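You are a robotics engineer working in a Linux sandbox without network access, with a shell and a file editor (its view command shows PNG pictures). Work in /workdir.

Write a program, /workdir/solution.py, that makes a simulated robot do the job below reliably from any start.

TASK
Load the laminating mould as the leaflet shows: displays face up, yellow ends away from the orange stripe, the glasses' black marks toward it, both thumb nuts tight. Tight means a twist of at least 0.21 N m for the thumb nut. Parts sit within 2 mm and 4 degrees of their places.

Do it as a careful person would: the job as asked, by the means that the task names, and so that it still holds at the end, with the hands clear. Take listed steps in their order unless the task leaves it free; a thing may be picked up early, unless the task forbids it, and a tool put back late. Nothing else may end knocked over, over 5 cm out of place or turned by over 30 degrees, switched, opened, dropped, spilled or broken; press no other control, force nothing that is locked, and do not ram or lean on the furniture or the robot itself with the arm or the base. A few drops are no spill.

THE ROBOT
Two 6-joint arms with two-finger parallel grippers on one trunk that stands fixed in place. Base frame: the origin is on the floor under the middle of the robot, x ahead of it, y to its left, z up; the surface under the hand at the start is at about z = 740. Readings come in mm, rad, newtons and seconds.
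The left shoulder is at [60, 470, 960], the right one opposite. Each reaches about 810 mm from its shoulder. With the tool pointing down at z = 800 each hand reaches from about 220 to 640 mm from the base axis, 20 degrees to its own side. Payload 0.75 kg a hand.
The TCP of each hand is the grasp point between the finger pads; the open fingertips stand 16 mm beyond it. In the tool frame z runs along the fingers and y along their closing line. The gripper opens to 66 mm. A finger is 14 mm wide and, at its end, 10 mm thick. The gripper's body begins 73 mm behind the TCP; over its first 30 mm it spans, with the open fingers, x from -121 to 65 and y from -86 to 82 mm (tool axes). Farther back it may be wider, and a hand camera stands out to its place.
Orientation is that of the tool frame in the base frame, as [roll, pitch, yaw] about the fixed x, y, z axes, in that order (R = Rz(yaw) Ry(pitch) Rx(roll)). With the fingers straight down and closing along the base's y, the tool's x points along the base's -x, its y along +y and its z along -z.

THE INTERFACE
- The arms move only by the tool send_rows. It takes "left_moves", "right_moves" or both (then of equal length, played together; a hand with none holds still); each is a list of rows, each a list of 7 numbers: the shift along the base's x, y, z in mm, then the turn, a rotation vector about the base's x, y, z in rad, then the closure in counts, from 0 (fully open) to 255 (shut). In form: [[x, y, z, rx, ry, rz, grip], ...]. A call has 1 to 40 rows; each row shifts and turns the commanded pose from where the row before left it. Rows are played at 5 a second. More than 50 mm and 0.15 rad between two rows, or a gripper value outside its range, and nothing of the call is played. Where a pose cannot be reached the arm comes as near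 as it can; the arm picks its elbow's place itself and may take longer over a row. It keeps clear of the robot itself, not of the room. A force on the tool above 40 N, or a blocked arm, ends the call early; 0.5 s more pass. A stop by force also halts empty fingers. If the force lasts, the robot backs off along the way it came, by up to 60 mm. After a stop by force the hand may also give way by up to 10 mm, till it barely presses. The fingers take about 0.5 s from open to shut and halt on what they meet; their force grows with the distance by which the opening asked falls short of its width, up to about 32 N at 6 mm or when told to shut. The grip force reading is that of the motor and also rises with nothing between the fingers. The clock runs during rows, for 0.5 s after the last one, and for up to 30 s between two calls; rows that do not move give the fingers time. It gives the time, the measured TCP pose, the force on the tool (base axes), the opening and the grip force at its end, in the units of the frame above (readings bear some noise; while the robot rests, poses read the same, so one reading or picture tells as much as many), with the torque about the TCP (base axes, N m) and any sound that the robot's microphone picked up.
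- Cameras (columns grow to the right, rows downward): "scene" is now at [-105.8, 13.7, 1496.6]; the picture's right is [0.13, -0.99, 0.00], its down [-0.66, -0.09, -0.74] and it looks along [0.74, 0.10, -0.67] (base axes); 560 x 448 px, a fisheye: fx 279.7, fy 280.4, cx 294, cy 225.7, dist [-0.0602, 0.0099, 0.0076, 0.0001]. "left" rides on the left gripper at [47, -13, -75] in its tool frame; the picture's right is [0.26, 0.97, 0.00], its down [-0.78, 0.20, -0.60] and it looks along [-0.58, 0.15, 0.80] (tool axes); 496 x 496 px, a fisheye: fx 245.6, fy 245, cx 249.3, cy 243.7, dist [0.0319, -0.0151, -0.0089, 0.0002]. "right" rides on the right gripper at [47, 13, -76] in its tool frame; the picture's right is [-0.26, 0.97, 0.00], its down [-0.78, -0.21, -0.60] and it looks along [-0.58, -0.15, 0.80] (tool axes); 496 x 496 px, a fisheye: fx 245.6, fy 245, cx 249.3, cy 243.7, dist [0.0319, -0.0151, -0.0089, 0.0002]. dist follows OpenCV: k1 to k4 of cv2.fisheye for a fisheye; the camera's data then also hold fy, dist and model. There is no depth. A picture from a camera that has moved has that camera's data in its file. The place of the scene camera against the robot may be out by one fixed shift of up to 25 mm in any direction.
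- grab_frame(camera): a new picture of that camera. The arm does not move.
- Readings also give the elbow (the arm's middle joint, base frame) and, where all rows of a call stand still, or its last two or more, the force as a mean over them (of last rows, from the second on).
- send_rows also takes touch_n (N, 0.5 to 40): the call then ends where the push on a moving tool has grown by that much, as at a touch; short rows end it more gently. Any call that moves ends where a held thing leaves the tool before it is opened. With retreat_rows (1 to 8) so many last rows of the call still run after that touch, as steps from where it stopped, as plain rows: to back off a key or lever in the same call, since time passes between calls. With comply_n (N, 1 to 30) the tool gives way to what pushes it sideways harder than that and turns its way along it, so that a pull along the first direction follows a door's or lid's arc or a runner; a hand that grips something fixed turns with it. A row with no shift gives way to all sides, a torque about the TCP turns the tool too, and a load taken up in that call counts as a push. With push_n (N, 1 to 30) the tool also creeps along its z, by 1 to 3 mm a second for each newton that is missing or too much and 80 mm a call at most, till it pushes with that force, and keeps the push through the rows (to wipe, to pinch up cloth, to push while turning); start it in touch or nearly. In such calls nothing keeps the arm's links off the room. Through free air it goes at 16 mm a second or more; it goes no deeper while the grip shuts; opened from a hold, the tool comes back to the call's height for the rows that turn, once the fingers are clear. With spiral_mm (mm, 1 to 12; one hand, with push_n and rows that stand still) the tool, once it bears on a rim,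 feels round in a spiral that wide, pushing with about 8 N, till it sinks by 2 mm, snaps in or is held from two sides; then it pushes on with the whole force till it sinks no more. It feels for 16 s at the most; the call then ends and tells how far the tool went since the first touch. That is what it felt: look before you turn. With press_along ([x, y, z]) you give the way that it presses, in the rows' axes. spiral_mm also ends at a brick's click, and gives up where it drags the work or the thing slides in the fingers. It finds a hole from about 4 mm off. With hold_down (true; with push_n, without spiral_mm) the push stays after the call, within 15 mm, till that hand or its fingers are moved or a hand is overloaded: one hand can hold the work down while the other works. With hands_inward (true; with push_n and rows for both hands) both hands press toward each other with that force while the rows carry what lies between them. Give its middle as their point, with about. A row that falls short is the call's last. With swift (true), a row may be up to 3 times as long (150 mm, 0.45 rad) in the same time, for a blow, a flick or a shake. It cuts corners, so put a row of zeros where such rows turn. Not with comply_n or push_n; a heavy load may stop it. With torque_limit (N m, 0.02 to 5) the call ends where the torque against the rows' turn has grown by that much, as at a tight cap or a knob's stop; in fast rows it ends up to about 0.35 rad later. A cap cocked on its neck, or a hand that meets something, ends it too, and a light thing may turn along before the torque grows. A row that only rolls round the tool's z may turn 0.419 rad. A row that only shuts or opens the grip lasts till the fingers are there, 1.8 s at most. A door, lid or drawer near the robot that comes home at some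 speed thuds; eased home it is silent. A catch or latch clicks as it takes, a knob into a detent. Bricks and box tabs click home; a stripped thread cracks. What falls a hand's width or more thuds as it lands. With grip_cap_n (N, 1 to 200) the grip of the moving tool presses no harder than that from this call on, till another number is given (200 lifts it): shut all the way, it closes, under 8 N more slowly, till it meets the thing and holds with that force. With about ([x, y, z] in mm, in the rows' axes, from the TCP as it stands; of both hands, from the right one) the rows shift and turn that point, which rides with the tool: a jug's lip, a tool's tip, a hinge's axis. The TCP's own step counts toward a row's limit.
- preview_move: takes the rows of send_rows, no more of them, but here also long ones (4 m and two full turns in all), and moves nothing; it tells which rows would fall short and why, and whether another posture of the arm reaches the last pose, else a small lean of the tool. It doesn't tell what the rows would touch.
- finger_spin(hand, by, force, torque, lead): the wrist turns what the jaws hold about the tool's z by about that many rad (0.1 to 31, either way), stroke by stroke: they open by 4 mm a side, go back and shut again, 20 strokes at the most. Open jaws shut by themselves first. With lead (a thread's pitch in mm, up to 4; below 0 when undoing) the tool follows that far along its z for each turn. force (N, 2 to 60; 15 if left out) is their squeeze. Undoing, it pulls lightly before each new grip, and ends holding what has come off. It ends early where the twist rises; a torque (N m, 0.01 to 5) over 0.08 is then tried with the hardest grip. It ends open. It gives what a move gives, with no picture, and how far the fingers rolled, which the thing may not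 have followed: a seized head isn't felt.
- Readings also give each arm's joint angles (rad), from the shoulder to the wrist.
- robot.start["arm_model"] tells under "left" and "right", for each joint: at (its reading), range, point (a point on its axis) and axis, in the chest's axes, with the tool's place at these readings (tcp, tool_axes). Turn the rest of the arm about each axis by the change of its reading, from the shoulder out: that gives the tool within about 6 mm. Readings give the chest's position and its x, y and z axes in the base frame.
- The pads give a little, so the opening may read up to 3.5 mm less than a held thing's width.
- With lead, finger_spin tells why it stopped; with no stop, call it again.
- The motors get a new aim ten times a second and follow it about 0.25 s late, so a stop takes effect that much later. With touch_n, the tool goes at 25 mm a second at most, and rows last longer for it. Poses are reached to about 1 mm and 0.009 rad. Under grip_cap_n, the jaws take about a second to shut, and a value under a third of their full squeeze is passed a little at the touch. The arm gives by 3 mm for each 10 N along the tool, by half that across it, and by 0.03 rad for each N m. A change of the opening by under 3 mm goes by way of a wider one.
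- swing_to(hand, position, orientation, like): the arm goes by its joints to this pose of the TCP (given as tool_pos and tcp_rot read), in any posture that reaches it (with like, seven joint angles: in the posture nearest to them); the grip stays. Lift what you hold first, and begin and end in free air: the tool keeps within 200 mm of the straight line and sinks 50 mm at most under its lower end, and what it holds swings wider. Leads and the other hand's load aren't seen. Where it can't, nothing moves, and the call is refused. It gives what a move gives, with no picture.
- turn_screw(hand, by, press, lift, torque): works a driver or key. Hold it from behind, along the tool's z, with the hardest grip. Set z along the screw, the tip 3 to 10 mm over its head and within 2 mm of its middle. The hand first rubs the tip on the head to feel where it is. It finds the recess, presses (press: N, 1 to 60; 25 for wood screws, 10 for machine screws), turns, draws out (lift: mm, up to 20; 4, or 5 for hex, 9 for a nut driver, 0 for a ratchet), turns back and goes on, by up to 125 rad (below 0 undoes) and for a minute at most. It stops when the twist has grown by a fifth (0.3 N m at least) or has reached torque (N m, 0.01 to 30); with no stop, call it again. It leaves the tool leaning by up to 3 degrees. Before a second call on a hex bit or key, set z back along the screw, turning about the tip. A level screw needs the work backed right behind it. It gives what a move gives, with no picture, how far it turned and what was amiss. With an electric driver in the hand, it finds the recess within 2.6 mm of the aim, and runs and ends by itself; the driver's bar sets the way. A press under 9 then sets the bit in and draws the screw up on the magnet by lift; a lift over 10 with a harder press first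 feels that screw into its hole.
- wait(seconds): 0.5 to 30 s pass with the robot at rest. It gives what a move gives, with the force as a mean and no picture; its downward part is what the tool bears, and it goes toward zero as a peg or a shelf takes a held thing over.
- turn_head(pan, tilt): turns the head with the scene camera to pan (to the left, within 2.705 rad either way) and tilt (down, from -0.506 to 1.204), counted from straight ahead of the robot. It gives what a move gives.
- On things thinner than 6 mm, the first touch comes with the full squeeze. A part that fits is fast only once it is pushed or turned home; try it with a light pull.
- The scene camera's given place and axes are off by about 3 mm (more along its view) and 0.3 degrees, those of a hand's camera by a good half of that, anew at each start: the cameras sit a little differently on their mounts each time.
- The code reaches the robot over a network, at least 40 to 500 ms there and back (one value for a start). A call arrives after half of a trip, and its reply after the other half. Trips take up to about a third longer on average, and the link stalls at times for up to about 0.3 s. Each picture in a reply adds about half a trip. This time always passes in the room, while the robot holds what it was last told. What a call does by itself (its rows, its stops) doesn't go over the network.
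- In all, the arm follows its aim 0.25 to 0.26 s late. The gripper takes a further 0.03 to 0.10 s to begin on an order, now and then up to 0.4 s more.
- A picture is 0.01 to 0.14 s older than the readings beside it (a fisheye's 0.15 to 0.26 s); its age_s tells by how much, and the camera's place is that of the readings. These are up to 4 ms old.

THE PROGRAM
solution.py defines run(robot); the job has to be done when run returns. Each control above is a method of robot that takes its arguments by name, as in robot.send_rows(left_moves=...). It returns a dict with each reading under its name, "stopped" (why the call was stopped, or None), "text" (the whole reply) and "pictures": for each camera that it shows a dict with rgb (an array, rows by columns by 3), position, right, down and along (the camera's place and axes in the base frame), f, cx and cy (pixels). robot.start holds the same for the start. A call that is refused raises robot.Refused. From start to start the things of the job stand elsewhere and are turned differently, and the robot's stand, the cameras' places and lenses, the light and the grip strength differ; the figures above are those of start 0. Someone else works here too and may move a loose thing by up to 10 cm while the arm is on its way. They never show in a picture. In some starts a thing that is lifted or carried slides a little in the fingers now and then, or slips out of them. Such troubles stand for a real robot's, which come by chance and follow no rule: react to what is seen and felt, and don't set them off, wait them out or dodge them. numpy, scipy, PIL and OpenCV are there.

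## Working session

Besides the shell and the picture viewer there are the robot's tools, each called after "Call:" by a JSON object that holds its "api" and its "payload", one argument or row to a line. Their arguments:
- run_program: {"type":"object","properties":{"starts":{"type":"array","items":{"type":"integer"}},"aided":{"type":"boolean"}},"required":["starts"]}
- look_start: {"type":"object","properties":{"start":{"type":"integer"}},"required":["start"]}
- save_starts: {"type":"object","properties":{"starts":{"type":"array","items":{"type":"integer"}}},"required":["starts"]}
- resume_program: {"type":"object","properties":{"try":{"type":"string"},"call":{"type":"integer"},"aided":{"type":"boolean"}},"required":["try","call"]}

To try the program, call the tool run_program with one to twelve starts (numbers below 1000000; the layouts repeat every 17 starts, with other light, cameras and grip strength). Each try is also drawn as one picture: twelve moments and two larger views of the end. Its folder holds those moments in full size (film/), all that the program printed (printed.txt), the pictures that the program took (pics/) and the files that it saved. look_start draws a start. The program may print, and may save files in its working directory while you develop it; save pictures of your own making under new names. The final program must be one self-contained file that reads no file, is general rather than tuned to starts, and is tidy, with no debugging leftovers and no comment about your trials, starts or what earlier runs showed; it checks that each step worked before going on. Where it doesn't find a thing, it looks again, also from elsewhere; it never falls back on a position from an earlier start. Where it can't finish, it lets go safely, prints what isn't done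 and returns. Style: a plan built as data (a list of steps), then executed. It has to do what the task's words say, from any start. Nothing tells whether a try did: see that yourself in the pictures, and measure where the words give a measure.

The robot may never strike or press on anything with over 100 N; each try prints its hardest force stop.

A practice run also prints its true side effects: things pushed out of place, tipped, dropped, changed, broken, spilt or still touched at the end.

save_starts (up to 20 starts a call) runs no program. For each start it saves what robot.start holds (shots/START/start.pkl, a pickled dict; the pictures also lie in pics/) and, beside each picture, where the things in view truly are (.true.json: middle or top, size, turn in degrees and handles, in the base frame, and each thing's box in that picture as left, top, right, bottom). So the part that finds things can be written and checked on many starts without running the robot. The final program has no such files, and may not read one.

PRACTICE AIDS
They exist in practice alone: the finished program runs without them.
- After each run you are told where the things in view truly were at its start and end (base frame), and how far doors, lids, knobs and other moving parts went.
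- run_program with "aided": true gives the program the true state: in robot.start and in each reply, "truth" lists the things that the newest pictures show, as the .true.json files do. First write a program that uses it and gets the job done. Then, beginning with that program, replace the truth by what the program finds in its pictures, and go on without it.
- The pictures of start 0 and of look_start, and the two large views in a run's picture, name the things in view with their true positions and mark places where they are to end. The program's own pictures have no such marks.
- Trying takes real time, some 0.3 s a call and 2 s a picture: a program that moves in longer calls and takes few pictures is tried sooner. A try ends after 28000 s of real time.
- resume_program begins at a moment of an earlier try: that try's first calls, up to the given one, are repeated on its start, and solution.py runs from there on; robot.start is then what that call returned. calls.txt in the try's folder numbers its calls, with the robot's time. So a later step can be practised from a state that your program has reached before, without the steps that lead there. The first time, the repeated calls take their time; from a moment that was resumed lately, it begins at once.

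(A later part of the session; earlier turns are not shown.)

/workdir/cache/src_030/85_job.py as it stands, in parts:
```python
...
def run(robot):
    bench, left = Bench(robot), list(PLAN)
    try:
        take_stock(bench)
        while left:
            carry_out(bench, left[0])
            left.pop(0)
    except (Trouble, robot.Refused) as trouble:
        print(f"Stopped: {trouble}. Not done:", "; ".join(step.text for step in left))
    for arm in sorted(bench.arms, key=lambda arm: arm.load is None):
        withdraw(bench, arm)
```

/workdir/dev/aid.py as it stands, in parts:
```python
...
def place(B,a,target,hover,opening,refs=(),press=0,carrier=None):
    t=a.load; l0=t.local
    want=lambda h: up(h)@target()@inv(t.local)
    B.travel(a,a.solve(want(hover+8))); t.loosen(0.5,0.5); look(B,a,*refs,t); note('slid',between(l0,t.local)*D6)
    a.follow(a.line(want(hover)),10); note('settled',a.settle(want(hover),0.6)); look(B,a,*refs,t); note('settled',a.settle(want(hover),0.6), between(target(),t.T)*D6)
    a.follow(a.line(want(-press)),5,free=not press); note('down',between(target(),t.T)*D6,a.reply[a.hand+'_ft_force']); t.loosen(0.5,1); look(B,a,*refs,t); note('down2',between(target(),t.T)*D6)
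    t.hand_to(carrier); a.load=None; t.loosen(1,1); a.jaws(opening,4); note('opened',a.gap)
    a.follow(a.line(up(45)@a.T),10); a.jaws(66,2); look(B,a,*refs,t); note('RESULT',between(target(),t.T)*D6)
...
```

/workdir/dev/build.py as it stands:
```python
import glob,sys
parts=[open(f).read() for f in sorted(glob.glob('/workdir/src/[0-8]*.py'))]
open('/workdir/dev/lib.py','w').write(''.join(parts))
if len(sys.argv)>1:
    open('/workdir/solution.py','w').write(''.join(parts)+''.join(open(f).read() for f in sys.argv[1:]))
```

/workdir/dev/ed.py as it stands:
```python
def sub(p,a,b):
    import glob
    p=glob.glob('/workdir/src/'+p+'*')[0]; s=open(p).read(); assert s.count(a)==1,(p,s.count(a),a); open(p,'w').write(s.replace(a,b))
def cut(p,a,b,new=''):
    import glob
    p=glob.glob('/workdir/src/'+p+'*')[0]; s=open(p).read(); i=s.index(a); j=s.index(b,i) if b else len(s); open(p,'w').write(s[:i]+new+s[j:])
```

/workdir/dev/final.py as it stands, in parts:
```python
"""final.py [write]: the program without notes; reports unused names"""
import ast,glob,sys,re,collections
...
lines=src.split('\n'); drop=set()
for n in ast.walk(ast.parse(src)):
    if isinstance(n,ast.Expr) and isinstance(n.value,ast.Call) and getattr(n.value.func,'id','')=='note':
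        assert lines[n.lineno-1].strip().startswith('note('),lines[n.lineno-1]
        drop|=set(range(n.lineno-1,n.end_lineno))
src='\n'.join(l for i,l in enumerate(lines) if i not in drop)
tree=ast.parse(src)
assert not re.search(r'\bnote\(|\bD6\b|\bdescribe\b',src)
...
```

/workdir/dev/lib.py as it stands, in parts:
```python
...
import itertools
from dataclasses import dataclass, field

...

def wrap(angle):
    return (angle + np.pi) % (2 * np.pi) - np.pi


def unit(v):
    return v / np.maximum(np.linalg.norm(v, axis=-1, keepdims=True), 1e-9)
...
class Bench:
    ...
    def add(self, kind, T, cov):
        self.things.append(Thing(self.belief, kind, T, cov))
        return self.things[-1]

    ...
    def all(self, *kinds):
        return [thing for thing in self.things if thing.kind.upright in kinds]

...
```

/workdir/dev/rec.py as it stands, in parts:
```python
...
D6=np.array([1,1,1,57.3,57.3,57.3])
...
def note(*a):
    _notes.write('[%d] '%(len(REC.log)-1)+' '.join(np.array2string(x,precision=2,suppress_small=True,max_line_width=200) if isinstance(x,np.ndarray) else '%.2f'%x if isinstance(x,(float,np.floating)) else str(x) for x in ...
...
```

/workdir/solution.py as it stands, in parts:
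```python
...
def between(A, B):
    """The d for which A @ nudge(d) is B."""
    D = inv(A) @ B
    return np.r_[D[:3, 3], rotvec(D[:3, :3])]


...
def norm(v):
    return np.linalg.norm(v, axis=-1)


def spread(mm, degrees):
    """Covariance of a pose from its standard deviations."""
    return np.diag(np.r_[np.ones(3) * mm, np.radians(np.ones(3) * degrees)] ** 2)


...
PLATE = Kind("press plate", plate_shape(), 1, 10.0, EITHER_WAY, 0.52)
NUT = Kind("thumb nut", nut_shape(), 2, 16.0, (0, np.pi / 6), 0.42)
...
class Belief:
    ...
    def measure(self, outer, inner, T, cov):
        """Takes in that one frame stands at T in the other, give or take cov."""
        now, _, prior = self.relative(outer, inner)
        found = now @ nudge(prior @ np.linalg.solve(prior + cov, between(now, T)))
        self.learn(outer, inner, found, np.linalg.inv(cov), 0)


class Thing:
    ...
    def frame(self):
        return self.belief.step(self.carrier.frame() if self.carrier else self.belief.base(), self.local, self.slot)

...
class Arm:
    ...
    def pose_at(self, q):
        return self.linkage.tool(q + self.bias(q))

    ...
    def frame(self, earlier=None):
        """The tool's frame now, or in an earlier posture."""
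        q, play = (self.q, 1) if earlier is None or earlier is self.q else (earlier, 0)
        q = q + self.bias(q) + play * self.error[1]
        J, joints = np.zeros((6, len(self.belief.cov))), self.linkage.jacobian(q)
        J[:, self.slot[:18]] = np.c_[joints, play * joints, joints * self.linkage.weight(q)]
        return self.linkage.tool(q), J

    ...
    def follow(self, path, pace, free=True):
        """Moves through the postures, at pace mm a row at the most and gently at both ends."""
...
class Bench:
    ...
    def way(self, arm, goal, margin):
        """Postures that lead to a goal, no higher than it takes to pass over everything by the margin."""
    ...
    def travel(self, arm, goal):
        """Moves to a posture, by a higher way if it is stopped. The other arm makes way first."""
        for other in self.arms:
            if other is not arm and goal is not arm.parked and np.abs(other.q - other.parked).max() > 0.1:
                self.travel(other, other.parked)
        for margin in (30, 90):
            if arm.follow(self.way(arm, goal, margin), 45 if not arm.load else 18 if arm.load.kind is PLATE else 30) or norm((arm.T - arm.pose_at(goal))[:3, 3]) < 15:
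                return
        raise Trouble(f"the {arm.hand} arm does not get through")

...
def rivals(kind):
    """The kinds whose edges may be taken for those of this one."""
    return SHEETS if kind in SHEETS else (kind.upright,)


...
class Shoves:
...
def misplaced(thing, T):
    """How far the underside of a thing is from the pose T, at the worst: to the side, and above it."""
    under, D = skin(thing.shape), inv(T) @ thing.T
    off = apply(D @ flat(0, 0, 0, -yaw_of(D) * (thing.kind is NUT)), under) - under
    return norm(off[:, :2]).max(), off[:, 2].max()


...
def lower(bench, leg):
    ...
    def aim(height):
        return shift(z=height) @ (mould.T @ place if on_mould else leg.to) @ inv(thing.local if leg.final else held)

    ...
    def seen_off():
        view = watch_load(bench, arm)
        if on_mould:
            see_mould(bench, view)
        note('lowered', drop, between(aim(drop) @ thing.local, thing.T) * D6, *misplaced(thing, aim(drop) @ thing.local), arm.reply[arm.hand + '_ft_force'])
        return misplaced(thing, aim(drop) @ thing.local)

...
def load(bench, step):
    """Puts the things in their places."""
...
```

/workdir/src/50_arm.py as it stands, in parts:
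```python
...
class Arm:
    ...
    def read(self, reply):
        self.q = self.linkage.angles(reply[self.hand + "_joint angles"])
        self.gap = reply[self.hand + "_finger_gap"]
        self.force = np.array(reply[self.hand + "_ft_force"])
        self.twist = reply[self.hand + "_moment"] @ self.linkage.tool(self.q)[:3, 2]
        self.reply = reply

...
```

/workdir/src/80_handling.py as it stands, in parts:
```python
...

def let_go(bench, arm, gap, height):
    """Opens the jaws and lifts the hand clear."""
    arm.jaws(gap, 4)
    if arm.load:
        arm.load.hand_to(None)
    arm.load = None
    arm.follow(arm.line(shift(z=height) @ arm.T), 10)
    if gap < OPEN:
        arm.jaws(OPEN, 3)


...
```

```bash
cd /workdir/dev && cat ../src/62_guess.py ../src/65_stock.py
```

```text
# ---------------------------------------------------------------- telling from several pictures what lies where

def lying(level, mm, degrees):
    """Covariance of a thing that lies at an uncertain place, level on the table or else on other things."""
    z, tilt = (0.2, 0.02) if level else (6, 5)
    return spread([mm, mm, z], [tilt, tilt, degrees])


def askew(kind, A, B):
    """How far (mm) the outline of a thing moves between two poses, whichever way round it lies."""
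    d = between(A, B)
    period = kind.turned[1] - kind.turned[0] if kind is not BOARD else 2 * np.pi
    turn = (yaw_of(B) - yaw_of(A) + period / 2) % period - period / 2
    return norm(d[:2]) + abs(turn) * min(kind.shape.radius, 70)


def rivals(kind):
    """The kinds whose edges may be taken for those of this one."""
    return SHEETS if kind in SHEETS else (kind.upright,)


def best_views(views, points):
    worth = np.array([view.worth(points).mean() for view in views])
    return [views[i] for i in np.argsort(-worth)[:4] if worth[i] > 0.3 * worth.max()]


class Guess:
    """A place where a thing may lie, and how well the pictures bear that out."""

    def __init__(self, kind, T, views, on_top=False):
        self.kind, self.T, self.score, self.on_top = kind, T, 0.0, on_top
        self.level = kind not in SHEETS and T[2, 3] < TABLE + 1
        self.views = best_views(views, apply(T, kind.shape.points[::len(kind.shape.points) // 40]))

    @property
    def margin(self):
        """By how much the score is more than it needs to be."""
        return self.score - self.kind.least - 0.06 * self.on_top

    def weigh(self, bench):
        results = [self.tried(bench, self.T)]
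        if 0.35 < results[0][0] < 0.7:
            results += [self.tried(bench, self.T @ move) for move in self.kind.alike]
        self.score, self.T = max(results, key=lambda result: result[0])

    def tried(self, bench, place):
        kind, cov = self.kind, lying(self.level, 5, 5)
        found, expected, ends = 0.0, 0.0, np.zeros(2)
        for view in self.views:
            T = inv(view.camera()[0]) @ place
            noise = sight_noise(T, kind.shape) + spread(0.7, 0.2)
            blockers = [] if self.on_top else bench.blockers(view, T, kind.shape, through=bench.all(*rivals(kind)))
            f = fit(view, kind.shape, T, cov + noise, blockers)
            if f is None:
                continue
            found, expected = found + f.support, expected + f.length
            if f.share > 0.4 and f.support > 40:
                place = place @ nudge(cov @ np.linalg.solve(cov + noise, between(T, f.T)))
                cov = cov - cov @ np.linalg.solve(np.eye(6) + f.info @ (cov + noise), f.info) @ cov
                ends += marks(view, kind, f.T, blockers) if kind.mark else 0
            elif found < 0.3 * expected > 60:
                break
        return found / (expected + 90) * (0.5 if ends.max() < 0 else 1), place @ HALF_TURN if ends.argmax() else place

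    def adopt(self, bench):
        """Adds the thing to those that are known."""
        thing = bench.add(self.kind, flat(*self.T[:2, 3], TABLE, yaw_of(self.T)) if self.level else self.T, lying(self.level, 3, 2))
        if self.on_top:
            for other in overlapping(bench, thing):
                other.under.append(thing)
        else:
            thing.under = overlapping(bench, thing)
        for view in self.views:
            bench.sight(view, thing, 0.4)
        return thing


def guesses(bench, views, kind, low, high):
    """The likeliest places for things of a kind, weighed."""
    places, found, known = [], [], [thing for thing in bench.things if thing.kind is not REST]
    for score, T in sorted((c for view in views for c in candidates(view, kind, low, high, known)), key=lambda c: -c[0]):
        same = next((place for place in places if askew(kind, place[1], T) < 10), None)
        if same:
            same[0] += 0.3 * max(score - 0.33, 0)
        else:
            places.append([score, T])
    for _, T in sorted(places, key=lambda place: -place[0]):
        if len(found) < 2 * kind.count + 4 + 10 * bool(bench.all(*rivals(kind))) and all(askew(kind, guess.T, T) > (22 if guess.score > 0.5 else 10) for guess in found):
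            found.append(Guess(kind, T, views))
            found[-1].weigh(bench)
    return found


def within(sheet, points, margin):
    """Which points lie over or under a sheet, grown by the margin."""
    return (np.abs(apply(inv(sheet.T), points)[:, :2]) < SHEET.max(0) + margin).all(1)


def overlapping(bench, sheet):
    """The other loose sheets that lie on a sheet or under it."""
    others = [other for other in bench.all(*SHEETS) if sheet.kind in SHEETS and other is not sheet and other.carrier is None]
    return [other for other in others if within(other, apply(sheet.T, sheet.shape.points), -0.5).any()]


def crossing(bench, views, sheet, other):
    """How plainly the edges of a sheet show where they cross another; below 0 if they do not."""
    inside = within(other, apply(sheet.T, sheet.shape.points), -2)
    verdict = 0.0
    for view in best_views(views, apply(sheet.T, sheet.shape.points[inside])) if inside.any() else ():
        T = inv(view.camera()[0]) @ sheet.T
        found = refine(view, sheet.shape, T, T, spread(1.0, 0.3), bench.blockers(view, T, sheet.shape, sheet, [other, *sheet.under]))
        thirds = [b for b in bench.blockers(view, T, sheet.shape, sheet, sheet.under) if norm(b[1] - inv(view.camera()[0]) @ other.T).max() > 1e-6]
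        e = Edges(view, sheet.shape, found.T if found else T, thirds)
        if inside[e.index].any():
            contrast = e.find(view, 1.5)[1]
            verdict += ((contrast ** 2 / (contrast ** 2 + 14.0 ** 2) - 0.4) * e.weight)[inside[e.index]].sum()
    return verdict


def stack(bench, views, sheet):
    """Tells for each sheet that overlaps this one which of the two lies on top."""
    for other in overlapping(bench, sheet):
        points = apply(sheet.T, sheet.shape.points)
        higher = apply(inv(other.T), points[within(other, points, 0)])[:, 2].mean() - (sheet.kind.height + other.kind.height) / 2
        a, b = crossing(bench, views, sheet, other), crossing(bench, views, other, sheet)
        note('stack', sheet.kind.name, sheet.T[:2, 3].round(), other.kind.name, other.T[:2, 3].round(), a, b, higher)
        upper, lower = (sheet, other) if a - b + 4 * higher > 0 else (other, sheet)
        upper.under = [thing for thing in upper.under if thing is not lower]
        lower.under = [thing for thing in lower.under if thing is not upper] + [upper]


def discover(bench, views, kinds, low=LOW, high=HIGH):
    """Adds the things of these kinds that the pictures show and that are not yet known, the clearest first."""
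    def wanted(kind):
        return len(bench.all(kind.upright)) < kind.count

    open_guesses = [guess for kind in kinds if wanted(kind) for guess in guesses(bench, views, kind, low, high)]
    added = []
    while open_guesses:
        best = max(open_guesses, key=lambda guess: (guess.margin > -bench.lenience, guess.score))
        note('best', best.kind.name, best.kind.upright.stances.index(best.kind), best.score, best.T[:3, 3], np.array([g.score for g in open_guesses if g.kind is best.kind]))
        if best.margin <= -bench.lenience:
            break
        added.append(best.adopt(bench))
        stack(bench, views, added[-1])
        open_guesses = [guess for guess in open_guesses if guess is not best and wanted(guess.kind)]
        for guess in open_guesses:
            if norm(guess.T[:2, 3] - best.T[:2, 3]) < guess.kind.shape.radius + best.kind.shape.radius:
                guess.weigh(bench)
    return added + discover(bench, views, kinds, low, high) if added else []


def guesses_on_top(bench, views, kind, low, high):
    """The likeliest places for a thing that lies on top of whatever is there, be it the mould; weighed."""
    ground, under, found = bench.ground(), skin(kind.shape), []
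    offered = [c for floor in TABLE + np.array([0, 18, 38]) for view in views for c in candidates(view, kind, low, high, floor=floor)]

    def new(T, others):
        return all(askew(kind, other.T, T) > 10 or abs(other.T[2, 3] - T[2, 3]) > 20 for other in others)

    def rests(T):
        points = apply(T, under)
        return (ground.height(points) > points[:, 2] + 6).mean() < 0.2 and ground.over(T, under, 3) < 6

    for _, T in sorted(offered, key=lambda c: -c[0]):
        rise = (ground.height(apply(T, under)) - under[:, 2]).max() - T[2, 3]
        if len(found) < (6 if kind.tipped else 20) and abs(rise) < 11 + 10 * kind.big and new(T, bench.all(kind.upright) + found):
            T = ground.resting(T, 25) if kind in SHEETS else ground.resting(T, 60, face=under) if kind.big else shift(z=rise) @ T
            found.append(Guess(kind, T, views, on_top=True))
            found[-1].weigh(bench)
    return [guess for guess in found if new(guess.T, bench.all(kind.upright)) and (kind in SHEETS or rests(guess.T))]


def look_closer(bench, guesses):
    """Weighs the guesses about a thing that may have tipped over by close pictures, and gives the best one."""
    thing, views, earlier, twins = guesses[0].adopt(bench), [], [], (NUT, NUT_ON_HEAD)
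    arm = bench.arm_for(thing)
    try:
        for _ in range(3):
            views.append(bench.view_of(arm, apply(thing.T, thing.shape.corners), 120, 170, earlier))
            earlier.append(arm.q)
    finally:
        bench.forget(thing)
    guesses = [Guess(kind, guess.T, views, on_top=True) for guess in guesses for kind in (twins if guess.kind in twins else [guess.kind])]
    for guess in guesses:
        guess.weigh(bench)
    note('way up', *['%d:%.2f' % (k, max(g.score for g in guesses if g.kind is s)) for k, s in enumerate(thing.kind.upright.stances) if s in [g.kind for g in guesses]])
    return max(guesses, key=lambda guess: guess.margin)


def discover_on_top(bench, views, kind, low, high):
    """Adds a missing thing, upright or tipped over, wherever it has fallen. Tells whether the pictures show one."""
    found = sorted((guess for stance in kind.stances for guess in guesses_on_top(bench, views, stance, low, high)), key=lambda guess: -guess.score)
    note('on top', np.array([max([g.score for g in found if g.kind is k], default=0) for k in kind.stances]), found and found[0].T[:3, 3])
    if not found or found[0].margin <= -bench.lenience:
        return False
    best = found[0]
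    if kind in (NUT, GUIDE):
        best = look_closer(bench, [guess for guess in found if norm(guess.T[:2, 3] - best.T[:2, 3]) < 25 and guess.score > best.score - 0.3])
    return bool(best.margin > -bench.lenience and best.adopt(bench))

# ---------------------------------------------------------------- taking stock of the table

def find_mould(bench):
    """Finds the mould with the head's camera, and gives that picture."""
    for pan, tilt in ((0, 0.8), (0.35, 0.85), (-0.35, 0.85), (0, 1.05), (0, 0.55)):
        view = bench.overview(pan, tilt)
        camera, wide = view.camera()[0], spread([6, 6, 1], [0.2, 0.2, 3])
        fits = [fit(view, MOULD.shape, inv(camera) @ T, wide) for _, T in candidates(view, MOULD, LOW, HIGH)]
        fits = [f for f in fits if f and f.share > MOULD.least and f.support > 100]
        if fits:
            T = max(fits, key=lambda f: f.share * f.support ** 0.5).T
            T = camera @ T @ (HALF_TURN if marks(view, MOULD, T).argmax() else np.eye(4))
            bench.mould = bench.mould or bench.add(MOULD, T, spread(1, 1))
            bench.mould.put(flat(*T[:2, 3], TABLE, yaw_of(T)), [20, 20, 0.1], [0.03, 0.03, 2])
            bench.sight(view, bench.mould, 0.45)
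            return view
    raise Trouble("the mould is not to be seen")


def calibrate(bench, arm, views=5):
    """Shows the mould to a hand's camera from several sides, which tells the errors of the arm."""
    postures, good = [], 0
    while good < views:
        if len(postures) - good in (3, 6):
            find_mould(bench)
        if len(postures) - good > 8:
            raise Trouble(f"the {arm.hand} hand's camera does not find the mould")
        points = apply(bench.mould.T, lattice((-110, -40, 40, 110), (-75, 0, 75), (DECK,)))
        view = bench.view_of(arm, points, *((170, 290) if good else (260, 330)), postures)
        postures.append(arm.q)
        good += bench.sight(view, bench.mould)[1]


class TableTop:
    """Where the head's camera shows the table to be bare but for the things of the job."""

    CELL = 4.0

    def __init__(self, view, things):
        plan = view.from_above(LOW, HIGH, TABLE, self.CELL)
        taken = view.shadows([thing for thing in things if thing.kind is not BOARD], LOW, plan.clear.shape, TABLE, self.CELL)
        beside = ~taken & (cv2.dilate(taken.astype(np.uint8), np.ones((15, 15), np.uint8)) > 0)
        colour = np.log(plan.smooth + 8)
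        colour -= np.median(colour[beside], 0)
        light = colour.mean(2)
        bare = (norm(colour - light[..., None]) < 0.07) & (np.abs(light) < 0.25) & (plan.clear > 0)
        x, y, width, height = cv2.boundingRect(np.uint8(taken))
        among = cv2.rectangle(np.zeros_like(plan.clear), (x - 3, y - 3), (x + width + 15, y + height + 3), 1, -1)
        mask = cv2.morphologyEx(np.uint8(bare | taken), cv2.MORPH_CLOSE, np.ones((2, 2), np.uint8))
        self.mask = cv2.erode(mask, np.ones((5, 5), np.uint8), borderValue=0) & among > 0

    def bare(self, points):
        j, i = (np.clip((points[..., k] - LOW[k]) / self.CELL + 0.5, 0, self.mask.shape[1 - k] - 1).astype(int) for k in (0, 1))
        return self.mask[i, j]


def take_stock(bench):
    """Finds all the things of the job, and learns the arms' errors on the way."""
    overview = find_mould(bench)
    for arm in bench.arms:
        calibrate(bench, arm)
    boards = discover(bench, [overview], [BOARD], *BACK)
    views = bench.survey(LOW, HIGH)
    for board in boards:
        bench.forget(board)
    discover(bench, [overview] + views, [BOARD], *BACK)
    discover(bench, [overview] + views, [PLATE])
    discover(bench, views, SHEETS)
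    discover(bench, [overview] + views, [REST, GUIDE, NUT])
    for sheet in sorted(bench.all(*SHEETS), key=lambda sheet: -len(bench.covers(sheet))):
        sheet.loosen([0, 0, 2], [1.5, 1.5, 0])
        bench.lay(sheet)
    bench.top = TableTop(overview, bench.things)
```

```bash
cd /workdir/dev && python - <<'E'
s=open('final.py').read()
s=s.replace("""src='\\n'.join(l for i,l""","""for n in ast.walk(ast.parse(src)):
    if isinstance(n,ast.If) and not n.orelse and all(b.lineno-1 in drop for b in n.body): drop.add(n.lineno-1)
src='\\n'.join(l for i,l""")
open('final.py','w').write(s)
E
python final.py; cat ../src/72_routes.py ../src/74_shoves.py
```

```text
unused global field
unused global wrap
unused local let_go {'bench'}
2615 lines; longest 169 ; over 150: 5

# ---------------------------------------------------------------- routes: which hand, which hold, and which stops on the way

STOP_RISK = 2.0


def free_spots(bench, around, kind, count=350):
    """Poses in which a thing would stand firmly and clear of others: on the table, the sheet rest or the press plate."""
    here, draw = np.r_[around.thing.T[:2, 3], yaw_of(around.thing.T)], bench.random.uniform
    places = np.r_[here + draw(-1, 1, (25, 3)) * [25, 25, 0.2], draw([*LOW, -np.pi], [*HIGH, np.pi], (6000, 3))]
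    places = places[bench.top.bare(places) & (around.loose.height(places, 18) == 0)]
    yaws, places = places[:, 2], places * [1, 1, 0]
    spots, under = poses(turns(2, yaws), places), skin(kind.shape)
    points = np.float32(under @ np.swapaxes(spots[:, :3, :3], 1, 2) + places[:, None])
    spots[:, 2, 3] = z = (around.ground.height(points, 3) - under[:, 2]).max(1)
    touching = around.ground.height(points) - under[:, 2] > z[:, None] - 0.7
    firm = np.ones(len(spots), bool)
    for way in disc(0, 0, 1, 8):
        extent = under[:, :2] @ way
        firm &= np.where(touching, extent, 0).max(1) >= min(11, 0.9 * extent[under[:, 2] == under[:, 2].min()].max())
    off_mould = Ground([bench.mould], 0).height(points, 12).max(1) == 0
    on_plate = (kind is NUT) & (np.abs(z - TABLE - 41) < 5)
    clear = bench.top.bare(points).all(1) & (around.loose.height(points, 18).max(1) == 0) & (off_mould | on_plate)
    return spots[firm & clear][:count]


def spots_across(bench, around):
    """Poses in which a sheet or the plate would lie crosswise on the mould, where both hands get at it."""
    ways = (-np.pi / 2, np.pi / 2)
    if around.thing.kind is PLATE:
        return np.array([bench.mould.T @ flat(x, 0, DECK + GUIDE.height, way) for x, way in lattice((-30, -15, 0, 15, 30), ways)])
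    offered = lattice((-6, 0, 6), (-0.3, -0.15, 0, 0.15, 0.3), ways)
    return np.array([around.ground.resting(bench.mould.T @ flat(0, y, BED, skew + way), 25) for y, skew, way in offered])


@dataclass
class Leg:
    """One carry: the hand, its hold, which way up it puts the thing and where."""
    risk: float
    thing: Thing
    arm: Arm
    hold: Holds
    kind: Kind
    to: np.ndarray
    final: bool


class Routes:
    """The ways in which a thing can get to a goal, with up to two stops at which the hold or the hand is changed."""

    def __init__(self, bench, thing, *without, righting=True):
        self.bench, self.thing, self.without = bench, thing, without
        self.kind = thing.kind.righted if righting and thing.carrier not in bench.arms else thing.kind
        self.around = Surroundings(bench, thing, *without)
        self.plain = holds(self.kind, True)

    def spots(self):
        spots = free_spots(self.bench, self.around, self.kind)
        return np.r_[spots, spots_across(self.bench, self.around)] if self.kind in (PLATE, *SHEETS) else spots

    def at_spots(self):
        return {arm: self.setting(arm, self.spots, self.plain) for arm in self.bench.arms}

    def setting(self, arm, places, held):
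        """The risk of putting the thing down, for each place and each hold."""
        gap = np.minimum(GRIPS[self.kind].release - GRIPS[self.kind].width + held.width, OPEN)
        return self.around.risk(arm, places[:, None] @ held.after, gap, held.width)

    def finishing(self, arm, goals, held):
        """The same for the goals, where the hand should be upright: for a nut it has to be."""
        lean = np.arccos(np.clip(-held.after[:, 2, 2], -1, 1))
        risk = self.setting(arm, shift(z=GRIPS[self.kind].drop) @ goals, held) + 2.5 * lean ** 2
        return np.where((lean > 0.12) & (self.kind is NUT), np.inf, risk)

    def remaining(self, goals):
        """For each spot, the risk of getting from it to a goal."""
        if self.kind.tipped:
            then = righting_holds(self.kind)
            tools = self.spots[:, None] @ then.before
            risks = [self.around.risk(arm, tools, then.gap, then.width) + then.risk for arm in self.bench.arms]
            return STOP_RISK + np.min(risks, (0, 2))
        left = np.full(len(self.spots), np.inf)
        for _ in range(2):
            ways = []
            for arm, at in self.at_spots.items():
                onward = np.minimum(self.finishing(arm, goals, self.plain).min(0), (at + left[:, None]).min(0, initial=np.inf))
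                ways.append((at + self.plain.risk + onward).min(1))
            left = STOP_RISK + np.minimum(*ways)
        return left

    def takings(self, arm):
        """The better holds in which a hand can take the thing where it lies, each with its whole risk."""
        offered = holds(self.kind) if self.kind is self.thing.kind else righting_holds(self.thing.kind)
        risk = offered.risk + self.around.risk(arm, self.thing.T @ offered.before, offered.gap, offered.width)
        risk += self.thing.misses * self.bench.random.uniform(0.5, 1.5, len(risk))
        order = np.argsort(risk)[:np.isfinite(risk).sum()]
        order = order[np.sort(np.unique(offered.after[order, :3, :3].round(3).reshape(len(order), 9), axis=0, return_index=True)[1])]
        found = offered[order]
        found.risk = risk[order]
        return found

    def safest(self, arm, held, places, onward, final, far=1500):
        """The best pair of a hold and a place; a way as long as far counts as one unit of risk."""
        risk = held.risk + onward + norm(places[:, None, :2, 3] - self.thing.T[:2, 3]) / far
        place, hold = np.unravel_index(risk.argmin(), risk.shape)
        return Leg(risk.min(), self.thing, arm, held[hold], self.kind, places[place], final)

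    def best(self, goals, aside=False):
        """The first leg of the best route, or None. With aside it ends at a stop, wherever the goals are."""
        carrier, legs, askance, hanging = self.thing.carrier, [], False, False
        if carrier in self.bench.arms:
            held = inv(self.thing.local)
            askance, hanging = norm(held[2, :3] - carrier.hold.after[2, :3]) > 0.11, held[2, 3] - carrier.hold.after[2, 3] > 7
            held[2, 3] -= min(apply(held, fingertips(carrier.gap))[:, 2].min(), 0)
            choices = {carrier: Holds([held], [held], [OPEN], [carrier.hold.width], [0.0])}
        else:
            choices = {arm: self.takings(arm) for arm in self.bench.arms}
        choices, far = {arm: held for arm, held in choices.items() if len(held.risk)}, 40 if hanging else 1500
        for arm, held in choices.items() if not (aside or self.kind.tipped) else ():
            legs.append(self.safest(arm, held, goals, self.finishing(arm, goals, held) + 4 * askance, True, far))
        least = min((held.risk.min() for held in choices.values()), default=np.inf)
        if min((leg.risk for leg in legs), default=np.inf) > least + STOP_RISK + 0.5 and len(self.spots):
            left = np.minimum(self.remaining(goals), 50 if aside or carrier in self.bench.arms else np.inf)
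            left[aside & (norm(self.spots[:, :2, 3] - self.bench.mould.T[:2, 3]) < 80)] = np.inf
            for arm, held in choices.items():
                legs.append(self.safest(arm, held, self.spots, self.setting(arm, shift(z=2) @ self.spots, held) + left[:, None], False, far))
        leg = min((leg for leg in legs if leg.risk < np.inf), key=lambda leg: leg.risk, default=None)
        if self.kind is not self.thing.kind and (leg is None or leg.hold.risk > 2.5):       # it needs more room to be righted
            return Routes(self.bench, self.thing, *self.without, righting=False).best(goals, aside) or leg
        return leg

# ---------------------------------------------------------------- drawing a sheet to where it can be taken

SHOVE_GAP = 6.0


@dataclass
class Shove:
    """The fingertips press on a sheet and draw it along. The poses are given in the sheet's frame at the start."""
    risk: float
    thing: Thing
    arm: Arm
    tools: np.ndarray
    to: np.ndarray


class Shoves:
    """The ways in which a sheet can be drawn along."""

    def __init__(self, bench, sheet, *without):
        self.bench, self.sheet, self.routes = bench, sheet, Routes(bench, sheet, *without)
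        self.around, self.ground = self.routes.around, self.routes.around.ground

        # Whether a rim just bears on something or just misses it is told by how the sheet is seen to lie.
        def misfit(size):
            return norm(between(sheet.T, self.ground.resting(sheet.T, 15, face=SHEET_FACE * size)) * [0, 0, 1, 30, 30, 0]) + 8 * abs(size[0] - 1)

        size = min(np.array([[1, 1, 0], [0.9, 0.95, 0], [1.1, 1.05, 0]]), key=misfit)
        self.face, self.rim = SHEET_FACE[::2] * size, GLASS.shape.points[~GLASS.shape.marked] * size

    def pressed(self, point):
        """The pose to which the sheet tips when it is pressed at a point."""
        T = self.sheet.T
        for _ in range(3):
            T = self.ground.resting(T, 15, point, self.face)
        return T

    def sliding(self, point, heading):
        """The poses through which it then goes when it is drawn one way, till it would run into something."""
        path = [self.pressed(point)]
        while len(path) < 45:
            T = shift(5 * np.cos(heading), 5 * np.sin(heading)) @ path[-1]
            rim = apply(T, self.rim)
            before = path[-1][2, 3] - (rim[:, :2] - path[-1][:2, 3]) @ path[-1][:2, 2] / path[-1][2, 2]
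            if (self.ground.height(rim) > np.maximum(rim[:, 2], before) + 1.0).any() or len(path) > 8 and self.bench.top.bare(rim).mean() < 0.8:
                break
            path.append(self.ground.resting(T, 25, point, self.face))

    def pressing(self, path, point):
        """The safest way to press on it all along a path: (risk, arm, the tool's poses). The pads grip only while the hand leans little against it."""
        turned = np.array([tool_at((0, 0, 0), spin, lean) for spin, lean in lattice(np.arange(24) * np.pi / 12, (0.3, -0.3, 0.45, -0.45, -0.6))])
        tools = np.array([shift(*apply(T, point + [0, 0, self.sheet.kind.height])) for T in path]) @ turned[:, None]
        lean = np.arccos(-(tools[..., :3, 2] * path[:, :3, 2]).sum(-1)).max(1)
        risks = np.array([reach(arm, tools).max(1) for arm in self.bench.arms]) + lean ** 2 + 40 * np.maximum(lean - 0.61, 0)
        risks[:, self.ground.over_hand(tools, SHOVE_GAP).min(1) < 7] = np.inf
        arm, best = np.unravel_index(risks.argmin(), risks.shape)
        return risks.min(), self.bench.arms[arm], tools[best]

    def points(self):
        """The best points at which to press, each with its risk: the sheet should lie firm and level under them."""
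        found = []
        for point in lattice((0, -14, 14), (0, -24, 24, -46, 46), (0,)):
            tilt = max(tilt_of(self.pressed(point + aside)) for aside in lattice((-5, 5), (-8, 8), (0,)))
            risk = 6 * tilt + norm(point / [40, 100, 1]) + self.bench.random.uniform(0, 0.5 * self.sheet.shoves)
            found.append((risk + self.pressing(self.pressed(point)[None], point)[0], risk, point))
        return [(risk, point) for whole, risk, point in sorted(found, key=lambda f: f[0])[:3] if whole < np.inf]

    def taking(self, places):
        """For each place, the risk of taking the sheet from there. Where that needs another shove, an open place near a shoulder is best."""
        plain, arms = self.routes.plain, self.bench.arms
        points = places[:, None, :3, 3] + self.face @ np.swapaxes(places[:, :3, :3], 1, 2)
        hemmed = (self.ground.height(points, 20) > points[..., 2] + 1).mean(1)
        far = np.min([norm(places[:, :2, 3] - arm.linkage.shoulder[:2]) for arm in arms], 0)
        risk = np.min([(self.routes.setting(arm, places, plain) + plain.risk).min(1) for arm in arms], 0)
        return np.minimum(risk, 4 + 10 * hemmed + np.maximum(far - 520, 0) / 20) + 4 * (self.around.loose.height(points, 5) > 0).mean(1)

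    def best(self):
        """The safest shove, or None. The sheet may follow only a part of the way."""
        guiding = [yaw_of(thing.T) for thing in self.bench.all(MOULD, REST)]
        headings = np.r_[np.arange(20) * np.pi / 10, np.add.outer(guiding, np.arange(4) * np.pi / 2).ravel()]
        found, shoves = [], []
        for (risk, point), heading in itertools.product(self.points(), headings):
            path = self.sliding(point, heading)
            if len(path) >= 5:
                ends = np.array([self.ground.resting(T, 15, face=self.face) for T in path[::2]])
                risks, steps = self.taking(ends), np.arange(len(ends))
                risks = 0.7 * risks + 0.3 * risks[steps * 3 // 4] + steps / 12
                last = 2 + risks[2:].argmin()
                found.append((risk + risks[last], point, path[:2 * last + 1], ends[last]))
        for risk, point, path, end in sorted(found, key=lambda f: f[0])[:8]:
            more, arm, tools = self.pressing(path, point)
            shoves.append(Shove(1.2 + self.sheet.shoves + risk + more, self.sheet, arm, inv(self.sheet.T) @ tools, inv(self.sheet.T) @ end))
        return min((shove for shove in shoves if shove.risk < np.inf), key=lambda shove: shove.risk, default=None)


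def easing(bench, sheet, goals):
    """The shove that gets a sheet down into its place if one end has stuck on the bevel of a guide; or None."""
    place = min(goals, key=lambda T: misplaced(sheet, T))
    if sheet.kind not in SHEETS or sheet.carrier or sheet.shoves > 1 or np.greater(misplaced(sheet, place), (7, 14)).any():
        return None
    off = inv(place) @ sheet.T
    end = np.sign(off[2, 1])
    path = np.array([sheet.T, sheet.T @ shift(-1.5 * apply(off, (0, 63 * end, 0))[0], -off[1, 3] - 5 * end)])
    risk, arm, tools = Shoves(bench, sheet).pressing(path, np.array([0, 40 * end, 0]))
    return Shove(risk, sheet, arm, inv(sheet.T) @ tools, inv(off)) if risk < np.inf else None


def next_move(bench, thing, goals, aside=False):
    """What to do next to get a thing to a goal: carry it, draw it along, or carry a neighbour out of the way."""
    def own_move(least_for_shove, *without):
        leg = Routes(bench, thing, *without).best(goals(thing), aside)
        risk = leg.hold.risk if leg else np.inf
        shove = thing.kind in SHEETS and risk > least_for_shove and Shoves(bench, thing, *without).best()
        return (shove.risk, shove) if shove and shove.risk < risk else (risk, leg)

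    risk, move = own_move(np.inf if thing.carrier in bench.arms else 2.5)
    if thing.carrier in bench.arms or risk < 2.5:
        return move
    clearing = [Routes(bench, other).best(goals(other), True) for other in bench.neighbours(thing) if not other.under]
    clearing = sorted((leg for leg in clearing if leg), key=lambda leg: norm((leg.thing.T - thing.T)[:2, 3]))
    for legs in [[leg] for leg in clearing] + [clearing] * (len(clearing) > 1):
        effort = sum(leg.hold.risk + STOP_RISK for leg in legs)
        then = own_move(2.5 if risk > effort + 5 else np.inf, *(leg.thing for leg in legs))[0] if effort < risk else np.inf
        if effort + then < risk:
            risk, move = effort + then, legs[0]
    return move
```

```bash
cd /workdir/dev && cat > p.py <<'E'
from ed import *
import re
sub('10','from dataclasses import dataclass, field','from dataclasses import dataclass')
sub('10','''def wrap(angle):
    return (angle + np.pi) % (2 * np.pi) - np.pi


''','')
for f in ('../src/80_handling.py','../src/85_job.py'):
    s=open(f).read().replace('let_go(bench, ','let_go(')
    open(f,'w').write(s)
sub('85','''    except (Trouble, robot.Refused) as trouble:
''','''    except Exception as trouble:        # whatever stops the job, the hands are to be withdrawn
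        note('STOP', __import__('traceback').format_exc())
''')
E
python p.py; python final.py; grep -n "wrap(" *.py | head -3; awk 'length>150{print FILENAME": "$0}' ../src/*.py | grep -v "note(" ; cat ../src/45_belief.py | sed -n 60,121p
```

```text
2611 lines; longest 169 ; over 150: 5
cmp.py:15:        print(i,'est',c,'err',c-t['centre'],'yaw err %.1f'%np.degrees(wrap(2*(yaw_of(T)-np.radians(t['yaw'])))/2),'tilt est %.1f true %d'%(np.degrees(tilt_of(T)),t['tilt']),'foot',t['foot_top_z'][0]-740)
lib.py:95:def wrap(angle):
p.py:4:sub('10','''def wrap(angle):
../src/60_bench.py:             if arm.follow(self.way(arm, goal, margin), 45 if not arm.load else 18 if arm.load.kind is PLATE else 30) or norm((arm.T - arm.pose_at(goal))[:3, 3]) < 15:
../src/62_guess.py:         if len(found) < 2 * kind.count + 4 + 10 * bool(bench.all(*rivals(kind))) and all(askew(kind, guess.T, T) > (22 if guess.score > 0.5 else 10) for guess in found):
../src/74_shoves.py:         """The safest way to press on it all along a path: (risk, arm, the tool's poses). The pads grip only while the hand leans little against it."""
../src/80_handling.py:     """Brings the fingertips just over a pose that is given in a thing's frame. Gives their height, or None if the thing lies otherwise than planned."""
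../src/80_handling.py:     bench.belief.measure(mould.frame, thing.frame, T, spread(*(([0.5, 0.5, 1], [0.2, 0.2, 30]) if thing.kind is NUT else ([0.5, 0.5, 0.3], [0.2, 0.2, 0.4]))))
            for member in self.members:
                member.correct(change[member.slot])
        link = self.cov @ H.T
        self.cov -= link @ np.linalg.solve(np.eye(6) + info @ (cov + noise), info) @ link.T
        self.cov = (self.cov + self.cov.T) / 2

    def measure(self, outer, inner, T, cov):
        """Takes in that one frame stands at T in the other, give or take cov."""
        now, _, prior = self.relative(outer, inner)
        found = now @ nudge(prior @ np.linalg.solve(prior + cov, between(now, T)))
        self.learn(outer, inner, found, np.linalg.inv(cov), 0)


class Thing:
    """A thing on the table. Its pose is kept in the frame of what carries it: the table, the mould or a hand."""

    def __init__(self, belief, kind, T, cov):
        self.belief, self.kind, self.shape = belief, kind, kind.tracked
        self.carrier, self.local = None, T
        self.under = []         # the sheets that lie on it
        self.ends = 0.0         # how sure it is which end is which
        self.fresh = False      # whether it was seen from close by since it last moved
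        self.seat_failed = False    # whether it was seen not to sit right, where it lies now
        self.misses = 0         # how often a hand has failed to take it
        self.shoves = 0         # how often it was drawn along
        self.screwed = 0.0      # how far a nut was turned down its stud (rad)
        self.tight = False
        belief.enrol(self, cov)

    def correct(self, d):
        self.local = self.local @ nudge(d)

    def frame(self):
        return self.belief.step(self.carrier.frame() if self.carrier else self.belief.base(), self.local, self.slot)

    @property
    def T(self):
        return self.carrier.T @ self.local if self.carrier else self.local

    def hand_to(self, carrier):
        self.local, H, _ = self.belief.relative(carrier.frame if carrier else self.belief.base, self.frame)
        self.carrier, cov = carrier, self.belief.cov
        cov[self.slot] = H @ cov
        cov[:, self.slot] = cov @ H.T

    def become(self, kind):
        self.kind, self.shape = kind, kind.tracked

    def turn(self, by):
        """Takes the thing's frame to be turned by that much against what it was."""
        self.local, A, cov = self.local @ by, adjoint(inv(by)), self.belief.cov
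        cov[self.slot] = A @ cov[self.slot]
        cov[:, self.slot] = cov[:, self.slot] @ A.T

    def loosen(self, mm, degrees):
        """Adds doubt along the thing's axes, or along the tool's if a hand holds it."""
        A = adjoint(inv(self.local)) if isinstance(self.carrier, Arm) else np.eye(6)
        self.belief.loosen(self.slot, A @ spread(mm, degrees) @ A.T)

    def put(self, local, mm, degrees):
        self.local = local
        self.belief.reset(self.slot, spread(mm, degrees))
```

```bash
cd /workdir/dev && cat > p.py <<'E'
from ed import *
sub('60','''        for margin in (30, 90):
            if arm.follow(self.way(arm, goal, margin), 45 if not arm.load else 18 if arm.load.kind is PLATE else 30) or norm((arm.T - arm.pose_at(goal))[:3, 3]) < 15:
''','''        pace = 45 if not arm.load else 18 if arm.load.kind is PLATE else 30
        for margin in (30, 90):
            if arm.follow(self.way(arm, goal, margin), pace) or norm((arm.T - arm.pose_at(goal))[:3, 3]) < 15:
''')
sub('62','''    for _, T in sorted(places, key=lambda place: -place[0]):
        if len(found) < 2 * kind.count + 4 + 10 * bool(bench.all(*rivals(kind))) and all(''','''    most = 2 * kind.count + 4 + 10 * bool(bench.all(*rivals(kind)))
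    for _, T in sorted(places, key=lambda place: -place[0]):
        if len(found) < most and all(''')
sub('74','''(risk, arm, the tool's poses). The pads grip''','''(risk, arm, the tool's poses).
        The pads grip''')
sub('80','''in a thing's frame. Gives their height''','''in a thing's frame.
    Gives their height''')
sub('80','''    bench.belief.measure(mould.frame, thing.frame, T, spread(*(([0.5, 0.5, 1], [0.2, 0.2, 30]) if thing.kind is NUT else ([0.5, 0.5, 0.3], [0.2, 0.2, 0.4]))))
''','''    play = spread([0.5, 0.5, 1], [0.2, 0.2, 30]) if thing.kind is NUT else spread([0.5, 0.5, 0.3], [0.2, 0.2, 0.4])
    bench.belief.measure(mould.frame, thing.frame, T, play)
''')
sub('80','''        note('lowered', drop, between(aim(drop) @ thing.local, thing.T) * D6, *misplaced(thing, aim(drop) @ thing.local), arm.reply[arm.hand + '_ft_force'])''',
'''        note('lowered', drop, between(aim(drop) @ thing.local, thing.T) * D6, *misplaced(thing, aim(drop) @ thing.local), arm.reply[arm.hand + '_ft_force'])''')
E
python p.py; python final.py; python build.py rec.py; python -c "import ast;ast.parse(open('../solution.py').read())"; rm -rf ../cache/src_031; cp -r ../src ../cache/src_031; df -h /workdir | tail -1
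```

```text
2616 lines; longest 149 ; over 150: 0
/dev/vda        252G   11G   71G  13% /
```

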